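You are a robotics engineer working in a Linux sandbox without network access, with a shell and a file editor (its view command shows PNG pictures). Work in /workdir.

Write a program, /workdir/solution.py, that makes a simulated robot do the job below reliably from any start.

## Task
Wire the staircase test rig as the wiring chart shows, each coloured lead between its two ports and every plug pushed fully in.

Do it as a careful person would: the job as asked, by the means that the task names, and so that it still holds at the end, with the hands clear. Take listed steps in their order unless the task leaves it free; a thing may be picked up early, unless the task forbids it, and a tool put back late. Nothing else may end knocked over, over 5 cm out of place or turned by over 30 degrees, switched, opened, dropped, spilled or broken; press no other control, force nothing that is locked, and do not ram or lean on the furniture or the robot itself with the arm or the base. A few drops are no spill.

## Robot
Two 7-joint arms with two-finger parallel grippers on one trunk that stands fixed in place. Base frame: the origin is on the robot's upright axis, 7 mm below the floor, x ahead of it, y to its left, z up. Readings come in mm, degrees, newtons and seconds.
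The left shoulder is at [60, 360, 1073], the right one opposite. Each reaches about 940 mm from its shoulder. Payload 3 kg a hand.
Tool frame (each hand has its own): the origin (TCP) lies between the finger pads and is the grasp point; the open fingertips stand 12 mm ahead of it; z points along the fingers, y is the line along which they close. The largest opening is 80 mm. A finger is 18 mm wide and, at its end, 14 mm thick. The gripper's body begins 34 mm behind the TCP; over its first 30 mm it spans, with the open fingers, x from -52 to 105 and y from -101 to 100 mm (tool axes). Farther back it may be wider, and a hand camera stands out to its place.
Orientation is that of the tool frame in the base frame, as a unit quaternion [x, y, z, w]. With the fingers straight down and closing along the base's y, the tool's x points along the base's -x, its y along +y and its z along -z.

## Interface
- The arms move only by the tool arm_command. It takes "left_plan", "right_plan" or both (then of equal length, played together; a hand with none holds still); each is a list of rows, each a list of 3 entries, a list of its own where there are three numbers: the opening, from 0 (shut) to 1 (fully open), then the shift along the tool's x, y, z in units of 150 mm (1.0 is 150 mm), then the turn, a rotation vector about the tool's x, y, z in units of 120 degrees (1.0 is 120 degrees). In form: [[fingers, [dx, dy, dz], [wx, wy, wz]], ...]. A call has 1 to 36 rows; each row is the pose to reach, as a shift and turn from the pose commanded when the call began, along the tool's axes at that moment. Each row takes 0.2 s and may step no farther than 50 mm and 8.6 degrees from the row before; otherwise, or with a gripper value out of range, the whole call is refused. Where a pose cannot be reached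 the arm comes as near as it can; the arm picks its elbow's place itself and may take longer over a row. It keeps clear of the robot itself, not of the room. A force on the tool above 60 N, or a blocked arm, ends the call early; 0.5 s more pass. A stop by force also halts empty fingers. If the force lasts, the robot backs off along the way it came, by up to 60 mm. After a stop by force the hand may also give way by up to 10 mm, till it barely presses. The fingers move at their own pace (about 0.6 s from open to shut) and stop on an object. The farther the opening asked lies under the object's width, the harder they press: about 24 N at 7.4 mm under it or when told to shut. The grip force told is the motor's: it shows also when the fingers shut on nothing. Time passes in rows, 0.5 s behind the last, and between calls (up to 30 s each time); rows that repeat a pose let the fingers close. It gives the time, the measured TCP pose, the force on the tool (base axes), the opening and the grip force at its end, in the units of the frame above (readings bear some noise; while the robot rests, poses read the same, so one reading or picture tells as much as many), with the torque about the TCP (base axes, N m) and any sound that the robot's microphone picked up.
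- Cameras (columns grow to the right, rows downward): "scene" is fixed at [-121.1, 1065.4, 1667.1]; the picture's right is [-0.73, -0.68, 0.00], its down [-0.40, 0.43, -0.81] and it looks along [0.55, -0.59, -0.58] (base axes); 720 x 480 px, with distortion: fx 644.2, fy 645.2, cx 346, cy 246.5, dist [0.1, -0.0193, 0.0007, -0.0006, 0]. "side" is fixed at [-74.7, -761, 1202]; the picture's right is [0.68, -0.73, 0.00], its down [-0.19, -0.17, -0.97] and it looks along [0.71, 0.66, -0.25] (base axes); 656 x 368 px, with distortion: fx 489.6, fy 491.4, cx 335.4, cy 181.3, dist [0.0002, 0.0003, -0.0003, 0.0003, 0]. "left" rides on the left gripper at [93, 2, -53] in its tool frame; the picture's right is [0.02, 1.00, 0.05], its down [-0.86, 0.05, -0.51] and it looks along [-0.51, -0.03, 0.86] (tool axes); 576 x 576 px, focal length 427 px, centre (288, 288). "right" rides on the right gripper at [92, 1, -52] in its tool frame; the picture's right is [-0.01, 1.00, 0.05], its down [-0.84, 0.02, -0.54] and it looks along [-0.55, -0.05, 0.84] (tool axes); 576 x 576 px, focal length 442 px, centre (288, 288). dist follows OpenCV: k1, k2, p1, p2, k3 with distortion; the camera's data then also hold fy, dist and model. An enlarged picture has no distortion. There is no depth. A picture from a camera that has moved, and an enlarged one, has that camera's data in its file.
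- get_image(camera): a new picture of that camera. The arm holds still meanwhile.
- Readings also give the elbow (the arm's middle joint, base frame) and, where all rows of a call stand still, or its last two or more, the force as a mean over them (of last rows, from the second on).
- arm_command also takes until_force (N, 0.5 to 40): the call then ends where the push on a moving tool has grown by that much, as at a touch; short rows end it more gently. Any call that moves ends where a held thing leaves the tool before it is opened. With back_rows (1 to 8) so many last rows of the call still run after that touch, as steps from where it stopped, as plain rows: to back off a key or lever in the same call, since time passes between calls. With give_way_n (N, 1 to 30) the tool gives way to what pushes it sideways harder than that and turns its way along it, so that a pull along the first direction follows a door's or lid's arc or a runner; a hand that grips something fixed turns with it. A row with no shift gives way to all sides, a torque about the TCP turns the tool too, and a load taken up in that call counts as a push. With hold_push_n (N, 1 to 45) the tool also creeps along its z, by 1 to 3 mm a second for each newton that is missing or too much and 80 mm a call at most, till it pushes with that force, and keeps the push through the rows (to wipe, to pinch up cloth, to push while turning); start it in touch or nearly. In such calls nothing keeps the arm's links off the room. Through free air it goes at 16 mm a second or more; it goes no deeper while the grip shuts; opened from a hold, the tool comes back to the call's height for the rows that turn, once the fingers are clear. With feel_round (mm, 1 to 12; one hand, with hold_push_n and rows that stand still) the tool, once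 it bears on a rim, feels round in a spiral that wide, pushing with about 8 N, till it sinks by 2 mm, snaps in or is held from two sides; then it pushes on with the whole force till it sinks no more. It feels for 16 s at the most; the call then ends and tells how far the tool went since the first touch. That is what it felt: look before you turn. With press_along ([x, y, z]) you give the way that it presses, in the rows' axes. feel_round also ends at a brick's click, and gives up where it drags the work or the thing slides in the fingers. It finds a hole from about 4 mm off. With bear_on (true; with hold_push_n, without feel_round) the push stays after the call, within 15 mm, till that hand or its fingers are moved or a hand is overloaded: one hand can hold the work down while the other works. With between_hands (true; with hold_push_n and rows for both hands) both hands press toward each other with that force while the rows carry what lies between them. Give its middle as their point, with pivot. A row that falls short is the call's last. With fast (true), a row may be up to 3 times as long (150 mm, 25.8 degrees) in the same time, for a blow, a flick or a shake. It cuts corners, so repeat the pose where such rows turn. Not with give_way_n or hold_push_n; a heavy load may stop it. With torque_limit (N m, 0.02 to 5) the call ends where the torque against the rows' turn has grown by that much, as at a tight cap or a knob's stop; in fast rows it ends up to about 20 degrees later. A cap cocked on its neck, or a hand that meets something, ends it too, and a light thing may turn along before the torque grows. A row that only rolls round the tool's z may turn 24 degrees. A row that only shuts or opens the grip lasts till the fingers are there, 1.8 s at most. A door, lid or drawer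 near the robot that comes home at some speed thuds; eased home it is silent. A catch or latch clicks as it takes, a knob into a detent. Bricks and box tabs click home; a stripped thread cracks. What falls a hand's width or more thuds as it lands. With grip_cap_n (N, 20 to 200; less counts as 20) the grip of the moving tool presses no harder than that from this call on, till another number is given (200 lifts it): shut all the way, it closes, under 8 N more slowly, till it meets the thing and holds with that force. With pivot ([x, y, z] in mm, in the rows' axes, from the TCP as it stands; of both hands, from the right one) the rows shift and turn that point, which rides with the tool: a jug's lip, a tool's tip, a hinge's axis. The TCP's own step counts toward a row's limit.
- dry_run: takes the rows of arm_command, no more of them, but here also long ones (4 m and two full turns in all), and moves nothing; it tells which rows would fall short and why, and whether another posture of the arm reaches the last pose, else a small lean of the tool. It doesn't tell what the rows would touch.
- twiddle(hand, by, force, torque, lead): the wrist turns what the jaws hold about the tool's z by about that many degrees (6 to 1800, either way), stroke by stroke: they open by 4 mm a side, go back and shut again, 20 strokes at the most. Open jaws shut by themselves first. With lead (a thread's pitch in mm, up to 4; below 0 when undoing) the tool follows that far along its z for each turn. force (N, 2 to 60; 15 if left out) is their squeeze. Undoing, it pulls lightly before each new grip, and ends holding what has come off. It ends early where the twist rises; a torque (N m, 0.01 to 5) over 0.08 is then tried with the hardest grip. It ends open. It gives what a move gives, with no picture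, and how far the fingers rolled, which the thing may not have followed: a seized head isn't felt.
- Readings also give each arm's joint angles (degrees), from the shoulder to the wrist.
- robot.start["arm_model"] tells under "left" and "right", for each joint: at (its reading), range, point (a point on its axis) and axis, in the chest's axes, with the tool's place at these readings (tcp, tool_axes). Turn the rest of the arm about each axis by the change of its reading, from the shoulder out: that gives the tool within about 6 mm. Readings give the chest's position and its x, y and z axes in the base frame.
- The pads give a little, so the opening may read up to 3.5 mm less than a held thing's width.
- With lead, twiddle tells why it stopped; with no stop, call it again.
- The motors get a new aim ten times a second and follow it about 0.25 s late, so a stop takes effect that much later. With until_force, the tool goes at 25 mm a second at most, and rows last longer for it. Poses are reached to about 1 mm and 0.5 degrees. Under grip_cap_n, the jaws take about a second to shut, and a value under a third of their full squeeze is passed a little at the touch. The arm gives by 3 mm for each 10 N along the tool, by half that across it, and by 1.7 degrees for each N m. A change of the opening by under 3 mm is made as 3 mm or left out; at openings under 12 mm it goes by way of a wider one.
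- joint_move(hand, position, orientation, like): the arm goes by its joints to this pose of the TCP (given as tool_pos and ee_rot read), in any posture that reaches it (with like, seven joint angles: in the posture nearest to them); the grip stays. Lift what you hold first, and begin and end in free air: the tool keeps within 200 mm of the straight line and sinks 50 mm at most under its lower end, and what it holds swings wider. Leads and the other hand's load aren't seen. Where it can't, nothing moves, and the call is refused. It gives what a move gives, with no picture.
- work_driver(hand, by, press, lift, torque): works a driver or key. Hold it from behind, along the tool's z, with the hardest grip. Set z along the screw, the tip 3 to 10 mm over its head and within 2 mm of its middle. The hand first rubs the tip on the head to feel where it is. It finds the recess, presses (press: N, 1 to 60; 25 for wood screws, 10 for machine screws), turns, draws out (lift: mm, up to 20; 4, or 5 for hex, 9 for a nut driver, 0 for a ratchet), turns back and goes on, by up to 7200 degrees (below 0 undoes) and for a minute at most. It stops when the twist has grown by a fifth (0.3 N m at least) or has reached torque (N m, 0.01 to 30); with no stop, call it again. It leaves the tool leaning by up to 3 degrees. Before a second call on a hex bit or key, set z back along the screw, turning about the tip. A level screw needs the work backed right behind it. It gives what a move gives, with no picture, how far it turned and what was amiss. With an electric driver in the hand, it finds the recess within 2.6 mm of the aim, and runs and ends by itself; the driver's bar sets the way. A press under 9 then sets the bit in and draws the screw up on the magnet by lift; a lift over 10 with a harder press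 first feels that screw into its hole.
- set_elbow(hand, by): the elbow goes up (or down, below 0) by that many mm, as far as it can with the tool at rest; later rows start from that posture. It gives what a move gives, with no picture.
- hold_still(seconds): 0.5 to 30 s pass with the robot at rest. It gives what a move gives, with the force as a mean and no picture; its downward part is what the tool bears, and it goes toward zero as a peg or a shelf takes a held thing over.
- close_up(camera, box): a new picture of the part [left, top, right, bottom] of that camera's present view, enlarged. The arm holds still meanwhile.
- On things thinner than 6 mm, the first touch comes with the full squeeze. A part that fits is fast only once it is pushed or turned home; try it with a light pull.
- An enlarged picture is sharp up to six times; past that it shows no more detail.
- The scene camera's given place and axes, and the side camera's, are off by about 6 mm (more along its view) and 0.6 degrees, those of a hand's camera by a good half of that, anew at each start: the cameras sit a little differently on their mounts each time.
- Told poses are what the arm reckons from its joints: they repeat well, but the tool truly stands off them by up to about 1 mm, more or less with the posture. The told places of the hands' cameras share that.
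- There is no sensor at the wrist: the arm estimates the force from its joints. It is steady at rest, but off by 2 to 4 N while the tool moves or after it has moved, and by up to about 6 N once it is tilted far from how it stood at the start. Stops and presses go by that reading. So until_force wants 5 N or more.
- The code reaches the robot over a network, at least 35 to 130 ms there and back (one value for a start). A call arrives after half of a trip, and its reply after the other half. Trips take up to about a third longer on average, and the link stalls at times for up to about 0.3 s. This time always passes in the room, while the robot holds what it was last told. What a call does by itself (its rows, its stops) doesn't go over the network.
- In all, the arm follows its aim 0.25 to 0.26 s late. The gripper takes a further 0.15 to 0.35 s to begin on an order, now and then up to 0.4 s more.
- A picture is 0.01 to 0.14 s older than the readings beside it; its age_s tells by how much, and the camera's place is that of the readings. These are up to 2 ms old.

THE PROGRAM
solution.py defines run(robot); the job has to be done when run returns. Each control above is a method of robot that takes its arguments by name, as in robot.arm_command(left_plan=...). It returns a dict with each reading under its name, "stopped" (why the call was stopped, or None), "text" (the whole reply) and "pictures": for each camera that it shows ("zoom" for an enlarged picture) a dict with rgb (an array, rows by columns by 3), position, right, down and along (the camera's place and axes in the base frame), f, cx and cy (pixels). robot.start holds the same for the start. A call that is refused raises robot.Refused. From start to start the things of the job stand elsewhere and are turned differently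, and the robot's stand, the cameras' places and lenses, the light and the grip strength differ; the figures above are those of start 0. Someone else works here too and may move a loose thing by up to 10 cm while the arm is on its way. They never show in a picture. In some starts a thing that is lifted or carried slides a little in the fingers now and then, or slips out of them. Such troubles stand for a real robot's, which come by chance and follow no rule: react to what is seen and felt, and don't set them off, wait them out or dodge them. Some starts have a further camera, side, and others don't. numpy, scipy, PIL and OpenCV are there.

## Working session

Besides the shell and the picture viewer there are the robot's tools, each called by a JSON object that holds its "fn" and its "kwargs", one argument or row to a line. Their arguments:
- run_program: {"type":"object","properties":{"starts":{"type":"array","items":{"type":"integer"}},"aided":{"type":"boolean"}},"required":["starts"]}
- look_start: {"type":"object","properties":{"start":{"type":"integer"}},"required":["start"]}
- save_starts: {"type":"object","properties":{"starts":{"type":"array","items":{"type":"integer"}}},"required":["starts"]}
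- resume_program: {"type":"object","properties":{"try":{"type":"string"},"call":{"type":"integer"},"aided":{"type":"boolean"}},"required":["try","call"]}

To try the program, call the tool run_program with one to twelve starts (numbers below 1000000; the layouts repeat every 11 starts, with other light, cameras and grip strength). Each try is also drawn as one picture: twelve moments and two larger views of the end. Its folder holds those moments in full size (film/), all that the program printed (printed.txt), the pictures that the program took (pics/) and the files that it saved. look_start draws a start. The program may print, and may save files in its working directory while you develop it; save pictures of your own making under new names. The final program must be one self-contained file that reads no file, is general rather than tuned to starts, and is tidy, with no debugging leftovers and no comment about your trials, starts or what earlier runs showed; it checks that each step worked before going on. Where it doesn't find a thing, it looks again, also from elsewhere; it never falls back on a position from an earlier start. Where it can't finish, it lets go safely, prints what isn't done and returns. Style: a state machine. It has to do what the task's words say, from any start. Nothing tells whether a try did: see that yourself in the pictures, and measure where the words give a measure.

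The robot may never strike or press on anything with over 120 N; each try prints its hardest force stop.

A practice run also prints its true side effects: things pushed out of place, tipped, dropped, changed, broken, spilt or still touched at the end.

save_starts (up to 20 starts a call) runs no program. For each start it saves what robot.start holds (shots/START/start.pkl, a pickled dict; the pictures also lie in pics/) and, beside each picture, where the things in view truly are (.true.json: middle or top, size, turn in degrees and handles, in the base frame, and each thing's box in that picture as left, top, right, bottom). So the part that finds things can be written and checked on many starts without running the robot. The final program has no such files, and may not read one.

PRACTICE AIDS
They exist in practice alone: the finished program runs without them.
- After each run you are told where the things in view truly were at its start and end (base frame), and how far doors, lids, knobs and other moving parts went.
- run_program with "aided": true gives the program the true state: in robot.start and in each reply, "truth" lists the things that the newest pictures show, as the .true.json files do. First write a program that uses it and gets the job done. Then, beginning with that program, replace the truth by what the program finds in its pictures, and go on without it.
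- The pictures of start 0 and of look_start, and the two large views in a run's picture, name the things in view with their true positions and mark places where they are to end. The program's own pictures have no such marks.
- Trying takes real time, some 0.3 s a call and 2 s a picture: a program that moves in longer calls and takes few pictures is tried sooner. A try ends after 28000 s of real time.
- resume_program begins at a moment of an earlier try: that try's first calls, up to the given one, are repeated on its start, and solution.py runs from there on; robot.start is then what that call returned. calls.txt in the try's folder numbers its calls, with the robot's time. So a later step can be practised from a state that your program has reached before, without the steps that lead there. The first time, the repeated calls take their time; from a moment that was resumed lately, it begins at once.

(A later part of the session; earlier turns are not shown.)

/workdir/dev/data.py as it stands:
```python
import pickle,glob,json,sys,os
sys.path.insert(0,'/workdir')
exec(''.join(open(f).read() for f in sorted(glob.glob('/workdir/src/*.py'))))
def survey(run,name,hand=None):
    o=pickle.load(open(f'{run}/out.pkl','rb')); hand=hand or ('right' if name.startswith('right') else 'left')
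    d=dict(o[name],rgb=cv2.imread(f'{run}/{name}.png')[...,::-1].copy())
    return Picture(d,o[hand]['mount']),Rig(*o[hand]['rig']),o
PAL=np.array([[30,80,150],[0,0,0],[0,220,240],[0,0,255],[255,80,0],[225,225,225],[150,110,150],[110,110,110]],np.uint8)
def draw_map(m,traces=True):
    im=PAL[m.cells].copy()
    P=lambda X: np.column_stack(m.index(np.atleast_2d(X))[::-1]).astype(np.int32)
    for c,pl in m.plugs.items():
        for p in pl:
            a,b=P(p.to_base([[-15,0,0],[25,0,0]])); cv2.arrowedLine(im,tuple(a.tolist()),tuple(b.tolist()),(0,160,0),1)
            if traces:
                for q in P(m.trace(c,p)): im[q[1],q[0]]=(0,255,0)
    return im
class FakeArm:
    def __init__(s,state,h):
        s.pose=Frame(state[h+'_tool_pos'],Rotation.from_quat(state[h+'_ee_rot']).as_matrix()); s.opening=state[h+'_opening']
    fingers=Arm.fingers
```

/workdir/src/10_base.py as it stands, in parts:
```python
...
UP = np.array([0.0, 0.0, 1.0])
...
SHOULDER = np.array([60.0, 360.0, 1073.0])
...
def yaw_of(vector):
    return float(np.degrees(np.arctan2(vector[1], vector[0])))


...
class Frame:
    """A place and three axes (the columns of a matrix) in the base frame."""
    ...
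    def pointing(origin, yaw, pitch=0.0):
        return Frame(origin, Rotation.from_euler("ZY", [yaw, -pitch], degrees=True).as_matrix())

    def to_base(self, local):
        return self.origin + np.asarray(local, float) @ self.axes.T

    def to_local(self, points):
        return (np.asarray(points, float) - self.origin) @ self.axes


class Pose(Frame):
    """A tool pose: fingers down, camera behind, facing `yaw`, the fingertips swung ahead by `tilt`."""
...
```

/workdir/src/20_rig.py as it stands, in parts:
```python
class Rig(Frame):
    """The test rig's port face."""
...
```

View /workdir/tmp/m.png

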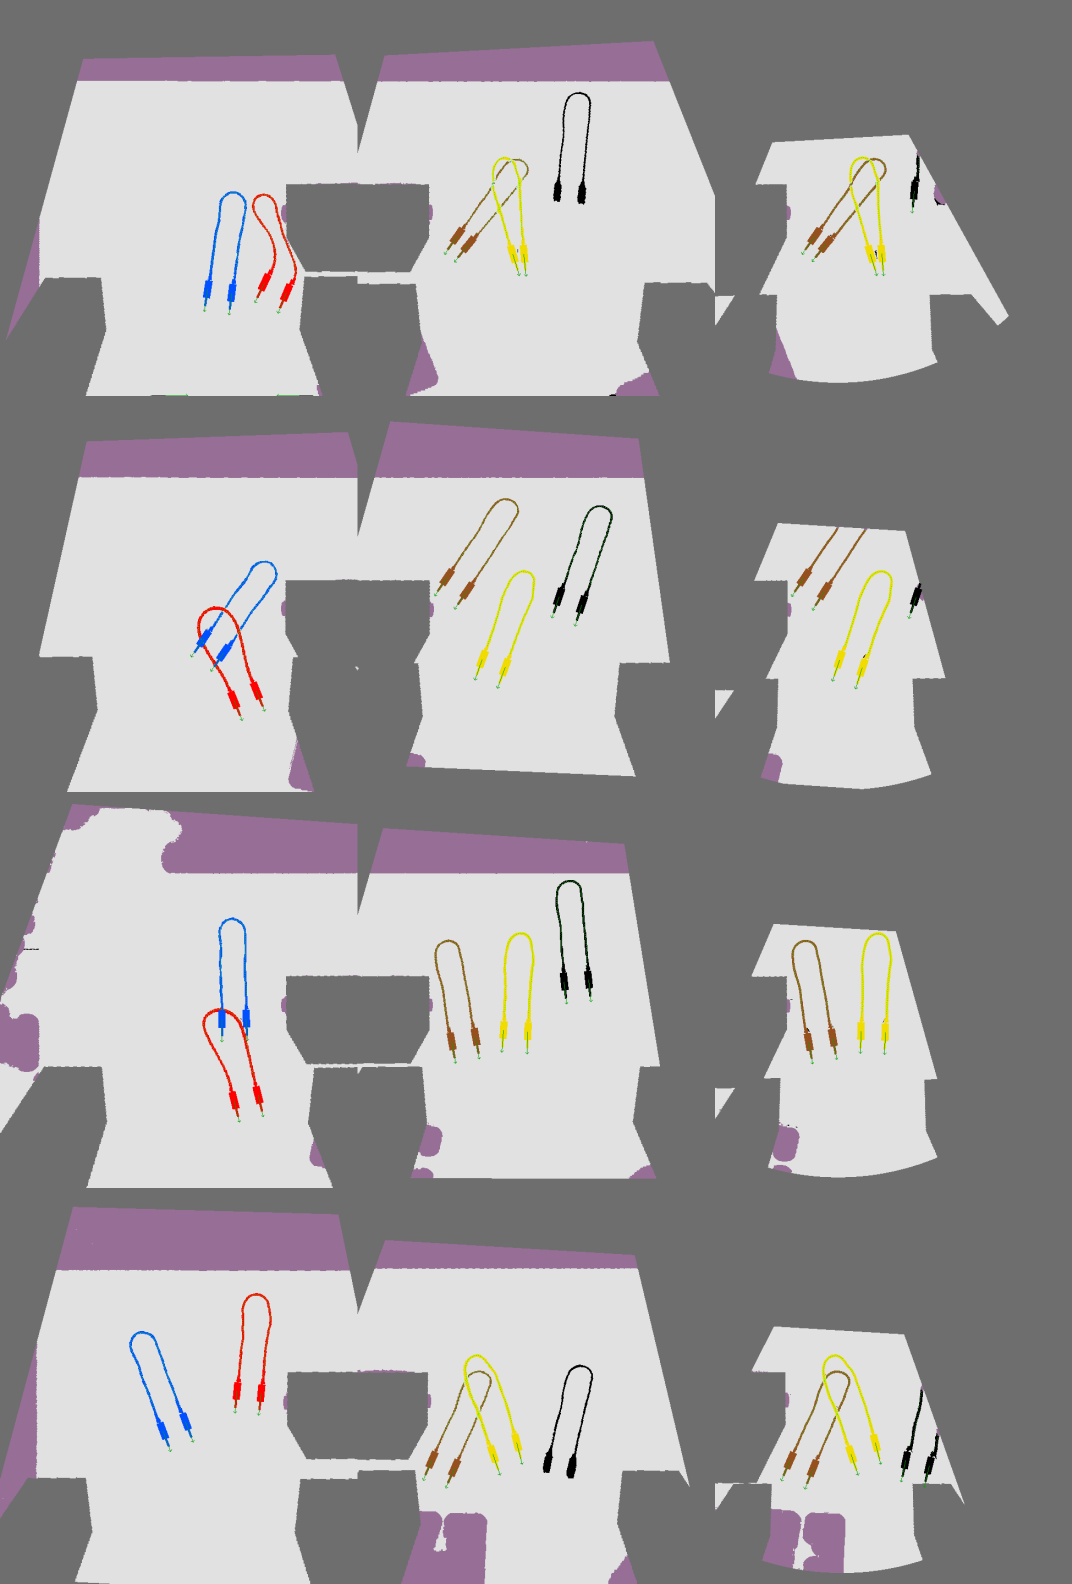

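```bash
cd /workdir; cat > tmp/t2.py <<'E'
exec(open('dev/data.py').read())
for i in range(11):
    for f in glob.glob(f'shots/{i}/pics/*.true.json'):
        for t in json.load(open(f))['things']:
            if 'rocker' in t['name']: r=t
    yaw=yaw_of(r['axis'])-90; fr=Frame.pointing(r['centre'],yaw)
    rig=Rig(fr.to_base([-47,-153 if 'left' in r['name'] else 63.7,-49]),yaw,1)
    out=[]
    for s,ps in ((1,(3,4,5,6)),(-1,(2,3,4,9))):
        for p in ps:
            g=Pose(rig.ports[p]-20*rig.inward+9*UP,yaw,18); d=g.to_local(SHOULDER*[1,s,1])+[0,0,207]
            out.append(f"{'LR'[s<0]}{p}:{np.hypot(np.hypot(d[0],d[1])-88,d[2]):.0f}")
    print(i,rig.origin.round(),round(yaw),*out)
E
python3 tmp/t2.py
```

```text
0 [726.  88. 777.] 13 L3:541 L4:562 L5:593 L6:618 R2:703 R3:678 R4:661 R9:600
1 [746. -97. 774.] -2 L3:645 L4:665 L5:694 L6:716 R2:641 R3:614 R4:596 R9:531
2 [ 712. -161.  770.] -7 L3:656 L4:676 L5:704 L6:727 R2:593 R3:565 R4:547 R9:479
3 [717. -79. 768.] 0 L3:612 L4:633 L5:663 L6:687 R2:623 R3:596 R4:578 R9:512
4 [ 715. -150.  766.] -5 L3:652 L4:672 L5:702 L6:725 R2:597 R3:570 R4:552 R9:488
5 [ 690. -213.  766.] -8 L3:673 L4:694 L5:725 L6:749 R2:555 R3:529 R4:512 R9:456
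6 [727. -68. 758.] 0 L3:617 L4:637 L5:666 L6:690 R2:639 R3:612 R4:594 R9:526
7 [ 715. -110.  766.] -1 L3:628 L4:650 L5:681 L6:705 R2:607 R3:582 R4:565 R9:506
8 [ 714. -108.  760.] -2 L3:628 L4:648 L5:678 L6:701 R2:612 R3:585 R4:567 R9:501
9 [759. -98. 764.] 1 L3:657 L4:679 L5:709 L6:733 R2:646 R3:622 R4:607 R9:554
10 [722. -13. 766.] 5 L3:583 L4:604 L5:635 L6:659 R2:654 R3:628 R4:611 R9:546
```

```bash
cd /workdir && ls && ls src dev runs && cat src/10_base.py
```

```text
dev
pics
runs
shots
solution.py
src
start0
tmp
dev:
base.py
data.py
mont.py
ports0.py
survey.py

runs:
002_start2
003_start0
004_start0
005_start0
006_start0
007_start1
007_start2
007_start4
007_start9
008_start1

src:
10_base.py
20_rig.py
30_see.py
import itertools

import cv2
import numpy as np
from scipy import ndimage, optimize
from scipy.spatial.transform import Rotation

SIDE = {"left": 1, "right": -1}
OTHER = {"left": "right", "right": "left"}
UP = np.array([0.0, 0.0, 1.0])

# The robot (mm, degrees).
SHOULDER = np.array([60.0, 360.0, 1073.0])
FULL_OPENING = 80.0
FINGER_TIP, FINGER_HALF_WIDTH, FINGER_THICKNESS = 12.0, 9.0, 14.0
WRIST_BACK, WRIST_ASIDE, WRIST_REACH = 207.0, 88.0, 700.0

# The rig at scale 1. Its frame: origin amid the ports, x into the face, y to the left, z up.
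PORT_Y = np.array([191.0, 153.0, 115.0, 63.7, 25.7, -25.7, -63.7, -101.7, -153.0, -191.0])
PORT_HEIGHT = 29.0
DISC_RADIUS = 7.3
RING_RADII = (2.3, 2.9)
RIG_DEPTH, RIG_HALF_LENGTH, RIG_HEIGHT, ROCKER_HEIGHT = 88.0, 223.0, 70.0, 88.0
BENCH_GUESS = 740.0

# A lead at scale 1. A plug's frame: origin where the pin leaves the body, x along the pin.
PIN, BODY, BOOT = 15.0, 31.0, 10.0
HALF_BODY, BODY_ROUNDING, BOOT_RADII, CORD_RADIUS = 6.2, 2.2, (4.2, 2.8), 1.8
CORD_LENGTH = 320.0

# What a pixel or a cell of the bench map shows: a lead's colour (its index) or one of the rest.
COLOURS = ("brown", "black", "yellow", "red", "blue")
BROWN, BLACK, YELLOW, RED, BLUE, FREE, BLOCKED, UNSEEN = range(8)


class Trouble(Exception):
    """A step did not work out."""


def heading(yaw, pitch=0.0):
    yaw, pitch = np.radians([yaw, pitch])
    return np.array([np.cos(yaw) * np.cos(pitch), np.sin(yaw) * np.cos(pitch), np.sin(pitch)])


def yaw_of(vector):
    return float(np.degrees(np.arctan2(vector[1], vector[0])))


def wrap(angle):
    return (angle + 180.0) % 360.0 - 180.0


def box(*ranges):
    """The corners of a box, or the points of a grid."""
    return np.array(list(itertools.product(*ranges)), float)


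def disc_kernel(radius):
    size = 2 * int(round(radius)) + 1
    return cv2.getStructuringElement(cv2.MORPH_ELLIPSE, (size, size))


def grown(mask, radius):
    return cv2.dilate(mask.astype(np.uint8), disc_kernel(radius)) > 0


def distance_to(mask):
    return cv2.distanceTransform((~mask).astype(np.uint8), cv2.DIST_L2, 5)


class Frame:
    """A place and three axes (the columns of a matrix) in the base frame."""

    def __init__(self, origin, axes):
        self.origin = np.array(origin, float)
        self.axes = np.array(axes, float)

    @staticmethod
    def pointing(origin, yaw, pitch=0.0):
        return Frame(origin, Rotation.from_euler("ZY", [yaw, -pitch], degrees=True).as_matrix())

    def to_base(self, local):
        return self.origin + np.asarray(local, float) @ self.axes.T

    def to_local(self, points):
        return (np.asarray(points, float) - self.origin) @ self.axes


class Pose(Frame):
    """A tool pose: fingers down, camera behind, facing `yaw`, the fingertips swung ahead by `tilt`."""

    def __init__(self, origin, yaw, tilt=0.0, roll=0.0):
        turn = Rotation.from_euler("ZXY", [yaw, roll, 180.0 - tilt], degrees=True)
        super().__init__(origin, turn.as_matrix())
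        self.yaw, self.tilt, self.roll = yaw, tilt, roll

    @property
    def angles(self):
        return np.array([self.yaw, self.tilt, self.roll])

    def shifted(self, by):
        return Pose(self.origin + by, *self.angles)

    def at_height(self, z):
        return self.shifted((z - self.origin[2]) * UP)

    def towards(self, goal, step, turn=8.0):
        """Evenly spaced poses up to the goal."""
        shift, swing = goal.origin - self.origin, goal.angles - self.angles
        count = int(max(1, np.ceil(np.linalg.norm(shift) / step), np.ceil(np.linalg.norm(swing) / turn)))
        return [Pose(self.origin + shift * k / count, *(self.angles + swing * k / count))
                for k in range(1, count + 1)]


class Picture(Frame):
    """A hand camera's picture; `mount` corrects the told place (mm) and axes (degrees)."""

    def __init__(self, data, mount):
        told = np.column_stack([data["right"], data["down"], data["along"]])
        super().__init__(data["position"] + told @ mount[:3],
                         told @ Rotation.from_rotvec(mount[3:], degrees=True).as_matrix())
        self.data, self.rgb, self.f = data, data["rgb"], data["f"]
        self.centre = np.array([data["cx"], data["cy"]]) - 0.5

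    def project(self, points):
        local = self.to_local(points)
        return self.centre + self.f * local[..., :2] / np.maximum(local[..., 2:], 1.0)

    def on_plane(self, pixels, point, normal=UP):
        flat = (np.asarray(pixels, float) - self.centre) / self.f
        rays = flat @ self.axes[:, :2].T + self.axes[:, 2]
        return self.origin + rays * ((point - self.origin) @ normal / (rays @ normal))[..., None]

    def resample(self, image, points, outside=0):
        """The image's values at a grid of points in space."""
        pixels = np.clip(self.project(points), -1e4, 1e4).astype(np.float32)
        return cv2.remap(image, pixels, None, cv2.INTER_LINEAR, borderValue=outside)

    def covering(self, *solids):
        """A mask of the pixels that convex solids, given by their corners, cover."""
        mask = np.zeros(self.rgb.shape[:2], np.uint8)
        for corners in solids:
            ahead = self.to_local(corners)[:, 2] > 10
            if not ahead.all():
                corners = np.concatenate([np.linspace(a, b, 30) for a, b in itertools.combinations(corners, 2)])
                corners = corners[self.to_local(corners)[:, 2] > 10]
            if len(corners):
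                cv2.fillConvexPoly(mask, cv2.convexHull(self.project(corners).round().astype(np.int32)), 1)
        return mask > 0

    def grey(self):
        return self.rgb.astype(np.float32).mean(axis=2)


class Arm:
    """One arm with its gripper and camera."""

    def __init__(self, robot, name, readings):
        self.robot, self.name, self.readings = robot, name, readings
        self.side = SIDE[name]
        self.shoulder = SHOULDER * [1, self.side, 1]
        self.mount = np.zeros(6)
        self.asked_opening = FULL_OPENING
        self.last_yaw = 0.0
        self.first_picture, self.first_pose = robot.start["pictures"][name], self.pose

    def call(self, control, **arguments):
        reply = getattr(self.robot, control)(**arguments)
        self.readings.update(reply)
        return reply

    @property
    def opening(self):
        return self.readings[self.name + "_opening"]

    @property
    def force(self):
        return np.array(self.readings[self.name + "_wrist_force"])

    @property
    def pose(self):
        yaw, roll, pitch = Rotation.from_quat(self.readings[self.name + "_ee_rot"]).as_euler("ZXY", degrees=True)
        yaw = self.last_yaw + wrap(yaw - self.last_yaw)
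        return Pose(self.readings[self.name + "_tool_pos"], yaw, wrap(180.0 - pitch), roll)

    def rows(self, poses):
        here = self.pose
        return [[self.asked_opening / FULL_OPENING, (here.to_local(pose.origin) / 150.0).tolist(),
                 (Rotation.from_matrix(here.axes.T @ pose.axes).as_rotvec(degrees=True) / 120.0).tolist()]
                for pose in poses]

    def path(self, goals, step, turn):
        poses = [self.pose]
        for goal in goals:
            poses += poses[-1].towards(goal, step, turn)
        return poses[1:]

    def move(self, *goals, step=40.0, turn=7.0, **options):
        """Goes through the poses in straight lines. Gives why it was stopped, or None."""
        poses = self.path(goals, step, turn)
        for first in range(0, len(poses), 36):
            part = poses[first:first + 36]
            reply = self.call("arm_command", **{self.name + "_plan": self.rows(part)}, **options)
            here = self.pose
            self.last_yaw = min(part, key=lambda pose: abs(wrap(pose.yaw - here.yaw))).yaw
            if reply["stopped"]:
                return reply["stopped"]
        return None

    def can_follow(self, *goals):
        reply = self.robot.dry_run(**{self.name + "_plan": self.rows(self.path(goals, 150.0, 30.0)[:36])})
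        return "fall short" not in reply["text"]

    def set_fingers(self, opening):
        self.asked_opening = opening
        self.move(self.pose)
        return self.opening

    def view_from(self, pose):
        """The camera's geometry with the tool at that pose."""
        data = dict(self.first_picture)
        data["position"] = pose.to_base(self.first_pose.to_local(data["position"]))
        for axis in ("right", "down", "along"):
            data[axis] = pose.axes @ self.first_pose.axes.T @ data[axis]
        return Picture(data, self.mount)

    def viewpoint(self, eye, target, below=0.0):
        """The pose whose camera, at `eye`, has the target `below` degrees under the picture's middle."""
        upright = self.view_from(Pose(np.zeros(3), 0.0))
        lean = np.degrees(np.arctan2(upright.axes[0, 2], -upright.axes[2, 2]))
        sight = np.asarray(target, float) - eye
        pose = Pose(eye, yaw_of(sight), np.degrees(np.arctan2(np.hypot(*sight[:2]), -sight[2])) - lean - below)
        return pose.shifted(eye - self.view_from(pose).origin)

    def look(self):
        return Picture(self.call("get_image", camera=self.name)["pictures"][self.name], self.mount)

    def look_closer(self, point, radius):
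        """An enlarged picture of what lies within `radius` of a point."""
        view = self.view_from(self.pose)
        size = view.rgb.shape[0]
        half = int(np.clip(view.f * radius / view.to_local(point)[2], size / 12, size / 2))
        col, row = np.clip(view.project(point), half, size - half).astype(int).tolist()
        reply = self.call("close_up", camera=self.name, box=[col - half, row - half, col + half, row + half])
        return Picture(reply["pictures"]["zoom"], self.mount)

    def fingers(self, margin):
        """Convex solids round the fingers as they stand."""
        inner, wide = self.opening / 2 - margin, FINGER_HALF_WIDTH + margin
        outer = self.opening / 2 + FINGER_THICKNESS + margin
        tip = box((-wide, wide), (inner, outer), (-10, FINGER_TIP + margin))
        root = np.vstack([box((-wide, wide), (inner, outer), [-5]),
                          box((-wide - 2, wide + 2), (inner, outer + 13), (-20, -45))])
        return [self.pose.to_base(solid * [1, side, 1]) for solid in (tip, root) for side in (1, -1)]
```

```bash
cd /workdir && cat src/20_rig.py src/30_see.py
```

```text
class Rig(Frame):
    """The test rig's port face."""

    def __init__(self, origin, yaw, scale):
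        super().__init__(origin, Frame.pointing(origin, yaw).axes)
        self.yaw, self.scale = yaw, scale
        self.inward, self.leftward = self.axes[:, 0], self.axes[:, 1]
        self.ports = self.origin + np.outer(PORT_Y * scale, self.leftward)
        self.bench = self.origin[2] - PORT_HEIGHT * scale
        self.depth, self.half_length = RIG_DEPTH * scale, RIG_HALF_LENGTH * scale

    def spot(self, x, y, height=0.0):
        """A point by its place in the rig's frame and its height over the bench."""
        return self.to_base([x, y, self.bench + height - self.origin[2]])

    def solid(self, margin):
        ends = (-self.half_length - margin, self.half_length + margin)
        case = box((-margin, self.depth + margin), ends, (0, RIG_HEIGHT * self.scale + margin))
        controls = box((20, self.depth - 20), (-self.half_length + 30, self.half_length - 40), [ROCKER_HEIGHT])
        return np.array([self.spot(*corner) for corner in np.vstack([case, controls])])

    def distance(self, points):
        """How far points lie outside the rig's outline, seen from above; below 0 inside."""
        local = self.to_local(points)
        x, y = np.abs(local[..., 0] - self.depth / 2) - self.depth / 2, np.abs(local[..., 1]) - self.half_length
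        return np.hypot(np.maximum(x, 0), np.maximum(y, 0)) + np.minimum(np.maximum(x, y), 0)

    def seat(self, port):
        """The frame of a plug that is fully in that port."""
        return Frame(self.ports[port], self.axes)


def peak_offset(before, at, after):
    return 0.5 * (before - after) / min(before - 2 * at + after, -1e-9)


def find_discs(picture, rig, middle, half_size, per_mm, least):
    """Pixels of the dark port discs that show on a patch of the rig's face, the best first."""
    across, up = (np.arange(-half, half, 1 / per_mm) for half in half_size)
    grid = middle + across[None, :, None] * rig.leftward + up[:, None, None] * UP
    grey = picture.grey()
    face = picture.resample(grey, grid, float(np.median(grey)))
    reach = int(1.4 * DISC_RADIUS * per_mm)
    radius = np.hypot(*np.mgrid[-reach:reach + 1, -reach:reach + 1]) / (per_mm * rig.scale)
    pattern = (radius > DISC_RADIUS) + 0.7 * ((radius > RING_RADII[0]) & (radius < RING_RADII[1]))
    pattern = cv2.GaussianBlur(pattern.astype(np.float32), (0, 0), 0.4 * per_mm)
    match = cv2.matchTemplate(face, pattern, cv2.TM_CCOEFF_NORMED)
    depth = cv2.matchTemplate(face, pattern, cv2.TM_CCOEFF) / (pattern.var() * pattern.size)
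    match[depth < 10] = 0
    peaks = (match == ndimage.maximum_filter(match, 2 * reach)) & (match > least)
    found = []
    for row, col in sorted(np.argwhere(peaks[1:-1, 1:-1]) + 1, key=lambda at: -match[tuple(at)])[:40]:
        y = across[col + reach] + peak_offset(*match[row, col - 1:col + 2]) / per_mm
        z = up[row + reach] + peak_offset(*match[row - 1:row + 2, col]) / per_mm
        found.append(picture.project(middle + y * rig.leftward + z * UP))
    return np.reshape(found, (-1, 2))


def find_rig(picture, target):
    """The rig, roughly, from the spacing of its ports in a picture aimed at `target`; or None."""
    facing = Rig(target, yaw_of(target - picture.origin), 1.0)
    spots = picture.on_plane(find_discs(picture, facing, target, (330, 130), 1.5, 0.6), target)
    best, best_score = None, 6.0
    for a, b in itertools.permutations(spots, 2):
        length, yaw = np.linalg.norm(a - b), yaw_of(a - b) - 90.0
        if length < 180 or abs(wrap(yaw)) > 50:
            continue
        for i, j in itertools.combinations(range(len(PORT_Y)), 2):
            scale = length / (PORT_Y[i] - PORT_Y[j])
            if 0.8 < scale < 1.25:
                ports = a + np.outer(PORT_Y - PORT_Y[i], (a - b) * scale / length)
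                miss = np.linalg.norm(ports[:, None] - spots, axis=2).min(axis=1)
                score = np.clip(1 - (miss / 4.0) ** 2, 0, 1).sum()
                if score > best_score:
                    best, best_score = Rig((ports[0] + ports[-1]) / 2, wrap(yaw), scale), score
    return best


def sight_ports(picture, rig):
    """The ports that show in a picture: their numbers and pixels."""
    pixels = find_discs(picture, rig, rig.origin, (240, 40), 3.0, 0.8)
    if not len(pixels):
        return np.zeros(0, int), pixels
    offsets = picture.on_plane(pixels, rig.origin, rig.inward)[:, None] - rig.ports
    numbers = np.linalg.norm(offsets, axis=2).argmin(axis=1)
    offsets = offsets[np.arange(len(pixels)), numbers]
    rim = picture.f * 1.5 * DISC_RADIUS / picture.to_local(rig.ports[numbers])[:, 2:]
    good = np.linalg.norm(offsets - np.median(offsets, axis=0), axis=1) < 9
    good &= np.all((pixels > rim) & (pixels < picture.rgb.shape[0] - rim), axis=1)
    return numbers[good], pixels[good]


def adjust(rig, sightings):
    """Fits the rig and the camera's seat on its mount to all sightings. Also gives the error left (mm)."""
    def errors(values):
        ports = Rig(values[:3], *values[3:5]).ports
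        parts = []
        for data, numbers, pixels in sightings:
            picture = Picture(data, values[5:])
            mm_per_pixel = picture.to_local(ports[numbers])[:, 2:] / picture.f
            parts.append(((picture.project(ports[numbers]) - pixels) * mm_per_pixel).ravel())
        return np.concatenate(parts)

    def weighted(values):
        return np.r_[errors(values) / 0.5, (values[4] - 1) / 0.03, values[5:8] / 4.0, values[8:] / 0.4]

    fit = optimize.least_squares(weighted, np.r_[rig.origin, rig.yaw, rig.scale, np.zeros(6)],
                                 loss="soft_l1", f_scale=2.0, x_scale="jac").x
    return Rig(fit[:3], *fit[3:5]), fit[5:], float(np.sqrt(np.mean(errors(fit) ** 2)))


def relative_to_bench(picture, likely_bench):
    """The picture's colours as multiples of the bench top's colour around each pixel."""
    rgb = cv2.GaussianBlur(picture.rgb.astype(np.float32), (0, 0), 0.7) + 2.0
    small = cv2.resize(rgb, None, fx=0.25, fy=0.25, interpolation=cv2.INTER_AREA)
    typical = np.median(rgb[likely_bench] if likely_bench.any() else rgb.reshape(-1, 3), axis=0)
    bench = np.broadcast_to(typical, small.shape)
    for _ in range(3):
        change = np.log(small / bench)
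        alike = ((np.ptp(change, axis=2) < 0.1) & (np.abs(change.mean(axis=2)) < 0.25)).astype(np.float32)
        weight = cv2.GaussianBlur(alike, (0, 0), 8)[..., None]
        bench = (cv2.GaussianBlur(small * alike[..., None], (0, 0), 8) + 1e-3 * typical) / (weight + 1e-3)
    return rgb / cv2.resize(bench, rgb.shape[1::-1])


def label_colours(ratio):
    """For each pixel the lead colour that it shows, or FREE."""
    r, g, b = np.moveaxis(ratio, -1, 0)
    hue = np.clip((g - b) / np.maximum(r - b, 0.05), -0.1, 1.5)
    labels = np.full(r.shape, FREE, np.uint8)
    labels[((b - r) / b > 0.62) | (((b - r) / b > 0.42) & (b > 0.95))] = BLUE
    labels[(hue > 0.62) & ((r - b) / r > 0.42) & (r > 0.6)] = YELLOW
    labels[(r - g) / r - 0.5 * hue > 0.38] = RED
    fringe = grown(labels != FREE, 2)
    labels[~fringe & (hue <= 0.62) & ((r - g) / r > 0.17) & ((r - b) / r > 0.22) & (g < 0.85)] = BROWN
    labels[~grown(labels != FREE, 2) & (np.maximum(r, g) < 0.56)] = BLACK
    return labels


def plug_solids(scale):
    """Points on a plug's rounded body and on its boot."""
    ball = np.array([heading(yaw, pitch) for yaw in range(0, 360, 18) for pitch in range(-90, 91, 18)])
    core = HALF_BODY - BODY_ROUNDING
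    corners = box((BODY_ROUNDING - BODY, -BODY_ROUNDING), (-core, core), (-core, core))
    body = (corners[:, None] + BODY_ROUNDING * ball).reshape(-1, 3)
    ring = np.array([heading(90, pitch) for pitch in range(0, 360, 15)])
    boot = np.vstack([ring * BOOT_RADII[0] - [BODY, 0, 0], ring * BOOT_RADII[1] - [BODY + BOOT, 0, 0]])
    return body * scale, boot * scale


def plug_outline(picture, plug, solids):
    """Pixels along a plug's outline, a millimetre apart, and the outward step of a millimetre at each."""
    per_mm = picture.f / picture.to_local(plug.origin)[2]
    hulls = [cv2.convexHull(picture.project(plug.to_base(solid)).astype(np.float32))[:, 0] for solid in solids]
    cord = picture.project(plug.to_base([solids[1][:, 0].min(), 0, 0]))
    pixels, normals = [], []
    for hull, other in zip(hulls, hulls[::-1]):
        edges = np.roll(hull, -1, axis=0) - hull
        lengths = np.linalg.norm(edges, axis=1) + 1e-9
        starts = np.r_[0, np.cumsum(lengths)]
        along = np.arange(0, starts[-1], per_mm)
        edge = np.searchsorted(starts, along, "right") - 1
        direction = edges[edge] / lengths[edge, None]
        points = hull[edge] + direction * (along - starts[edge])[:, None]
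        keep = np.array([cv2.pointPolygonTest(other, tuple(point), True) < -0.5 * per_mm for point in points.tolist()])
        keep &= np.linalg.norm(points - cord, axis=1) > 0.9 * BOOT_RADII[1] * per_mm
        pixels.append(points[keep])
        normals.append(direction[keep][:, ::-1] * [per_mm, -per_mm])
    return np.vstack(pixels), np.vstack(normals)


def fit_plug(picture, mask, hidden, plug, solids, turn_axis, stages):
    """Shifts and turns a plug in the plane across `turn_axis` till its outline suits the mask best.

    Each stage gives the reach and the step of the shifts, then those of the turns.
    Also gives the share of the visible outline that the mask bears out, and that outline's length.
    """
    def values(image, pixels):
        return cv2.remap(image, pixels.astype(np.float32), None, cv2.INTER_LINEAR)

    visible = (~hidden).astype(np.float32)
    share = length = 0.0
    for reach, step, turn_reach, turn_step in stages:
        middle = plug.to_base([-BODY / 2, 0, 0])
        per_mm = picture.f / picture.to_local(middle)[2]
        band = max(1.0, step)
        soft = cv2.GaussianBlur(mask.astype(np.float32), (0, 0), 0.6 * band * per_mm)
        offsets = np.arange(-reach, reach + step / 2, step)
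        shifts = box(offsets, offsets) @ [plug.axes[:, 0], np.cross(turn_axis, plug.axes[:, 0])]
        moves = (picture.project(middle + shifts) - picture.project(middle))[:, None]
        options = []
        for angle in np.arange(-turn_reach, turn_reach + turn_step / 2, turn_step):
            axes = Rotation.from_rotvec(angle * turn_axis, degrees=True).as_matrix() @ plug.axes
            turned = Frame(middle + axes[:, 0] * BODY / 2, axes)
            pixels, normals = plug_outline(picture, turned, solids)
            seen = values(visible, pixels + moves)
            step_down = values(soft, pixels + moves - band * normals) - values(soft, pixels + moves + band * normals)
            support = (seen * step_down).sum(axis=1)
            score = support / (seen.sum(axis=1) + 10.0)
            k = score.argmax()
            options.append((score[k], support[k], seen[k].sum(), Frame(turned.origin + shifts[k], axes)))
        _, support, length, plug = max(options, key=lambda option: option[0])
        share = support / max(length, 1.0)
    return plug, share, length


def find_lying_plugs(picture, labels, colour, rig, solids):
    """The plugs of one colour that lie on the bench, each with the share of its outline that shows."""
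    mask = labels == colour
    hidden = (labels == UNSEEN) | grown((labels < FREE) & (labels != BLACK) & ~mask, 1)
    level = (rig.bench + HALF_BODY * rig.scale) * UP
    rows, cols = np.nonzero(mask)
    places = picture.on_plane(np.column_stack([cols, rows]), level)
    thickness = distance_to(~mask)[rows, cols] * picture.to_local(places)[:, 2] / picture.f
    found = []
    for _ in range(8):
        if not len(thickness) or thickness.max() < 0.7 * HALF_BODY:
            break
        place = places[thickness.argmax()]
        start = Frame.pointing(place + [BODY / 2, 0, 0], 0.0)
        plug, share, length = fit_plug(picture, mask, hidden, start, solids, UP,
                                       [(14, 2.0, 175, 10), (3, 0.5, 10, 2)])
        thickness[np.linalg.norm(places - place, axis=1) < 8] = 0
        middle = plug.to_base([-BODY / 2, 0, 0])
        known = any(np.linalg.norm(other.to_local(middle) + [BODY / 2, 0, 0]) < 10 for other, _ in found)
        if share > 0.5 and length > 50 and not known:
            found.append((plug, share))
            local = plug.to_local(places)
            thickness[(np.abs(local[:, 0] + BODY / 2) < BODY / 2 + 4) & (np.abs(local[:, 1]) < HALF_BODY + 2)] = 0
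    return sorted(found, key=lambda item: -item[1])[:2]


class BenchMap:
    """What lies where on the bench, in cells of 1 mm laid out along the rig's axes."""

    CORNER = np.array([-340.0, -800.0])
    SHAPE = (720, 1600)

    def __init__(self, rig):
        self.rig = rig
        self.solids = plug_solids(rig.scale)
        self.cells = np.full(self.SHAPE, UNSEEN, np.uint8)
        self.plugs = {colour: [] for colour in range(len(COLOURS))}
        x, y = np.indices(self.SHAPE, np.float32)
        self.flat = (x + self.CORNER[0])[..., None] * rig.inward + (y + self.CORNER[1])[..., None] * rig.leftward

    def index(self, points):
        at = np.rint(self.rig.to_local(points)[..., :2] - self.CORNER).astype(int)
        return np.clip(at[..., 0], 0, self.SHAPE[0] - 1), np.clip(at[..., 1], 0, self.SHAPE[1] - 1)

    def update(self, picture, fingers, taken_ports):
        """Enters what the picture shows. Gives the plugs that it shows, by colour."""
        rig = self.rig
        around_plug = box((-BODY - BOOT - 3, 0), (-10, 10), (-10, 10))
        hidden = picture.covering(rig.solid(4.0), *fingers,
                                  *(rig.seat(port).to_base(around_plug) for port in taken_ports))
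        ratio = relative_to_bench(picture, ~hidden & picture.covering(
            np.array([rig.spot(x, y) for x, y in box((-190, 150), (-520, 520))])))
        labels = label_colours(ratio)
        change = np.log(ratio)
        strange = (np.ptp(change, axis=2) > 0.16) | (change.mean(axis=2) > 0.2) | (change.mean(axis=2) < -0.42)
        labels[(labels == FREE) & strange] = BLOCKED
        labels[hidden] = UNSEEN

        grid = self.flat + rig.spot(0, 0, CORD_RADIUS)
        pixels = np.clip(picture.project(grid), -1e4, 1e4).astype(np.float32)
        offset = grid - picture.origin
        pixels[np.hypot(offset[..., 0], offset[..., 1]) > -2.2 * offset[..., 2]] = -1e4
        cells = cv2.remap(labels, pixels, None, cv2.INTER_NEAREST, borderValue=UNSEEN)
        bulky = (distance_to(distance_to(cells == FREE) > 22) < 25) & (cells != FREE) & (cells != UNSEEN)

        rows, cols = np.nonzero(labels < FREE)
        at = self.index(picture.on_plane(np.column_stack([cols, rows]), rig.spot(0, 0, CORD_RADIUS)))
        no_lead = bulky[at] | (cells[at] == UNSEEN)
        labels[rows[no_lead], cols[no_lead]] = BLOCKED
        shown = {colour: [plug for plug, _ in find_lying_plugs(picture, labels, colour, rig, self.solids)]
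                 for colour in self.plugs}

        # A plug is entered with its true outline, not with the wider one that a slanted view gives it.
        for colour, plugs in shown.items():
            for plug in plugs:
                own = picture.covering(plug.to_base(box((-BODY, 1), (-8, 8), (-7, 7))))
                labels[own & ((labels == colour) | (labels == BLACK))] = FREE
        cells = cv2.remap(labels, pixels, None, cv2.INTER_NEAREST, borderValue=UNSEEN)
        cells[cells == BLOCKED] = FREE
        cells[bulky] = BLOCKED
        seen = cells != UNSEEN
        self.cells[seen] = cells[seen]
        well_seen = distance_to(~seen) > 12
        for colour, plugs in shown.items():
            earlier = [plug for plug in self.plugs[colour]
                       if not well_seen[self.index(plug.to_base(box((-BODY - BOOT, 0), [0], [0])))].all()
                       and all(np.linalg.norm(plug.origin - new.origin) > 10 for new in plugs)]
            self.plugs[colour] = (plugs + earlier)[:2]
            for plug in plugs:
                self.cells[self.index(plug.to_base(PLUG_FOOTPRINT * rig.scale))] = colour
        return shown

    def trace(self, colour, plug):
        """Points along the cord, 4 mm apart, from a plug's boot on for as far as the cord shows."""
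        own = cv2.GaussianBlur((self.cells == colour).astype(np.float32), (0, 0), 1.3)
        covered = grown((self.cells < FREE) & (self.cells != colour), 2) | (self.cells > FREE)
        worth = np.maximum(np.minimum(own, 0.8) - 0.3, np.where(covered, -0.05, -0.6))
        turns = np.array([0, -5, 5, -12, 12, -22, 22.0])
        paths = plug.to_base([[[-(BODY + BOOT) * self.rig.scale, 0, 0]]])
        yaws, scores = np.array([yaw_of(-plug.axes[:, 0])]), np.zeros(1)
        best, best_score = paths[0], 0.0
        for _ in range(int(CORD_LENGTH * self.rig.scale / 4)):
            parent = np.repeat(np.arange(len(paths)), len(turns))
            turn = np.tile(turns, len(paths))
            yaws = yaws[parent] + turn
            ends = paths[parent, -1] + 4.0 * np.column_stack(
                [np.cos(np.radians(yaws)), np.sin(np.radians(yaws)), np.zeros(len(yaws))])
            gain = worth[self.index(ends)]
            visited = np.linalg.norm(paths[parent] - ends[:, None], axis=2).min(axis=1) < 3.0
            scores = scores[parent] + np.where(visited, np.minimum(gain, 0), gain) - (turn / 40) ** 2
            order = np.argsort(-scores)
            _, first = np.unique(np.rint(np.c_[ends[order, :2], yaws[order] / 8]), axis=0, return_index=True)
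            keep = order[np.sort(first)[:50]]
            paths = np.concatenate([paths[parent[keep]], ends[keep, None]], axis=1)
            yaws, scores = yaws[keep], scores[keep]
            if scores[0] > best_score:
                best, best_score = paths[0], scores[0]
        return best


PLUG_FOOTPRINT = np.vstack([box(np.arange(-BODY, 0, 0.5), np.arange(-6, 6.1, 0.5), [0]),
                            box(np.arange(-BODY - BOOT, PIN, 0.5), np.arange(-1.5, 1.6, 0.5), [0])])
```

```bash
cd /workdir && cat dev/data.py dev/survey.py dev/mont.py; cat tmp/t1.py
```

```text
import pickle,glob,json,sys,os
sys.path.insert(0,'/workdir')
exec(''.join(open(f).read() for f in sorted(glob.glob('/workdir/src/*.py'))))
def survey(run,name,hand=None):
    o=pickle.load(open(f'{run}/out.pkl','rb')); hand=hand or ('right' if name.startswith('right') else 'left')
    d=dict(o[name],rgb=cv2.imread(f'{run}/{name}.png')[...,::-1].copy())
    return Picture(d,o[hand]['mount']),Rig(*o[hand]['rig']),o
PAL=np.array([[30,80,150],[0,0,0],[0,220,240],[0,0,255],[255,80,0],[225,225,225],[150,110,150],[110,110,110]],np.uint8)
def draw_map(m,traces=True):
    im=PAL[m.cells].copy()
    P=lambda X: np.column_stack(m.index(np.atleast_2d(X))[::-1]).astype(np.int32)
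    for c,pl in m.plugs.items():
        for p in pl:
            a,b=P(p.to_base([[-15,0,0],[25,0,0]])); cv2.arrowedLine(im,tuple(a.tolist()),tuple(b.tolist()),(0,160,0),1)
            if traces:
                for q in P(m.trace(c,p)): im[q[1],q[0]]=(0,255,0)
    return im
class FakeArm:
    def __init__(s,state,h):
        s.pose=Frame(state[h+'_tool_pos'],Rotation.from_quat(state[h+'_ee_rot']).as_matrix()); s.opening=state[h+'_opening']
    fingers=Arm.fingers
import pickle
def run(robot):
    readings=dict(robot.start); arms={n:Arm(robot,n,readings) for n in SIDE}
    out={'truth':robot.start.get('truth')}
    def keep(name,pic):
        cv2.imwrite(name+'.png',pic.rgb[...,::-1]); out[name]={k:v for k,v in pic.data.items() if k!='rgb'}
        out[name]['state']={k:v for k,v in readings.items() if k not in('pictures','arm_model','text')}
    park=lambda a: Pose([450,a.side*470,1050],0)
    for a in arms.values(): a.move(park(a))
    rig=None
    for name,y in (('left',-20),('right',-200),('left',200)):
        a=arms[name]; T=np.array([740,y,BENCH_GUESS+PORT_HEIGHT])
        a.move(viewpoint(np.array([400,y+a.side*40,1000.]),T)); pic=a.look(); keep(f'find{y}',pic)
        rig=find_rig(pic,T)
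        if rig: break
        a.move(park(a))
    print('rig',rig.origin,rig.yaw,rig.scale)
    for a in (a,arms[OTHER[a.name]]):
        s=a.side; S=[]
        for k,(eye,aim,below) in enumerate([((-300,60,200),20,0),((-170,280,130),110,0),((-100,110,170),110,5),((-170,-70,130),70,0),((-185,10,55),10,22),((-185,130,55),130,22)]):
            g=viewpoint(rig.to_base(np.array(eye)*[1,s,1]),rig.to_base([0,s*aim,0]),below)
            st=a.move(g,g); pic=a.look(); keep(f'{a.name}_cal{k}',pic)
            S.append((pic.data,*sight_ports(pic,rig)))
            rig,a.mount,e=adjust(rig,S)
            print(a.name,k,st,np.round(a.pose.origin-g.origin,1),sorted(S[-1][1].tolist()),rig.origin.round(1),round(rig.yaw,2),round(rig.scale,4),a.mount.round(2),round(e,2))
        out[a.name]=dict(rig=(rig.origin,rig.yaw,rig.scale),mount=a.mount)
        g=Pose(rig.to_base([-90,s*130,0]),rig.yaw,15); a.move(g); a.set_fingers(0); keep(a.name+'_shut',a.look())
        a.move(g.at_height(rig.bench+8),step=2,until_force=6); print('touch',a.pose.origin[2]-rig.bench); out[a.name]['touch']=a.pose.origin[2]
        a.asked_opening=80; a.move(g.at_height(rig.bench+150))
        if s>0:
            a.move(viewpoint(rig.to_base([-200,40,300]),rig.to_base([300,0,200]),5)); keep('chart',a.look())
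        a.move(viewpoint(rig.to_base([-190,s*390,390]),rig.to_base([10,s*390,-29]),5)); keep(a.name+'_over',a.look())
        print(readings[a.name+'_joint angles'])
        a.move(viewpoint(rig.to_base([-110,s*330,190]),rig.to_base([40,s*330,-29]),0)); keep(a.name+'_near',a.look())
        a.move(park(a))
    pickle.dump(out,open('out.pkl','wb'))
    print(' '*3000)
#!/usr/bin/env python3
import sys,cv2,numpy as np
out=sys.argv[1]; cols=int(sys.argv[2]); w=int(sys.argv[3]); fs=sys.argv[4:]
ims=[]
for f in fs:
    im=cv2.imread(f); im=cv2.resize(im,(w,int(w*im.shape[0]/im.shape[1])),interpolation=cv2.INTER_AREA if w<im.shape[1] else cv2.INTER_CUBIC)
    cv2.putText(im,'/'.join(f.split('/')[-3:])[-38:],(3,12),0,0.4,(0,255,255),1); ims.append(im)
h=max(i.shape[0] for i in ims)
ims=[np.pad(i,((0,h-i.shape[0]),(0,0),(0,0))) for i in ims]
while len(ims)%cols: ims.append(ims[0]*0)
cv2.imwrite(out,np.vstack([np.hstack(ims[i:i+cols]) for i in range(0,len(ims),cols)]))
exec(open('dev/data.py').read())
import time
np.set_printoptions(precision=1,suppress=True,linewidth=200)
ims=[]
for s in (1,2,4,9):
  run=f'runs/007_start{s}'; row=[]
  for h,n in (('right','over'),('left','over'),('left','near')):
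    p,rig,o=survey(run,f'{h}_{n}'); st=o[f'{h}_{n}']['state']
    m=BenchMap(rig); t=time.time(); sh=m.update(p,FakeArm(st,h).fingers(3),[]); t=time.time()-t
    out=[]
    for c,pl in sh.items():
        for q in pl:
            mid=q.to_base([-13,0,0]); T=[x for x in st['truth'] if x['name']==COLOURS[c]+' plug']
            x=min(T,key=lambda x:np.linalg.norm(x['centre']-mid)); out.append(f"{COLOURS[c][:3]} {(mid-x['centre'])[:2]} {wrap(yaw_of(q.axes[:,0])-x['yaw']-90):.0f} L{len(m.trace(c,q))*4}")
    print(s,h,n,f'{t:.1f}s','; '.join(out))
    im=draw_map(m); row.append(im[:,50:700] if h=='right' else im[:,900:1550])
  ims.append(np.hstack(row))
cv2.imwrite('tmp/m.png',cv2.resize(np.vstack(ims),None,fx=.55,fy=.55,interpolation=cv2.INTER_AREA))
```

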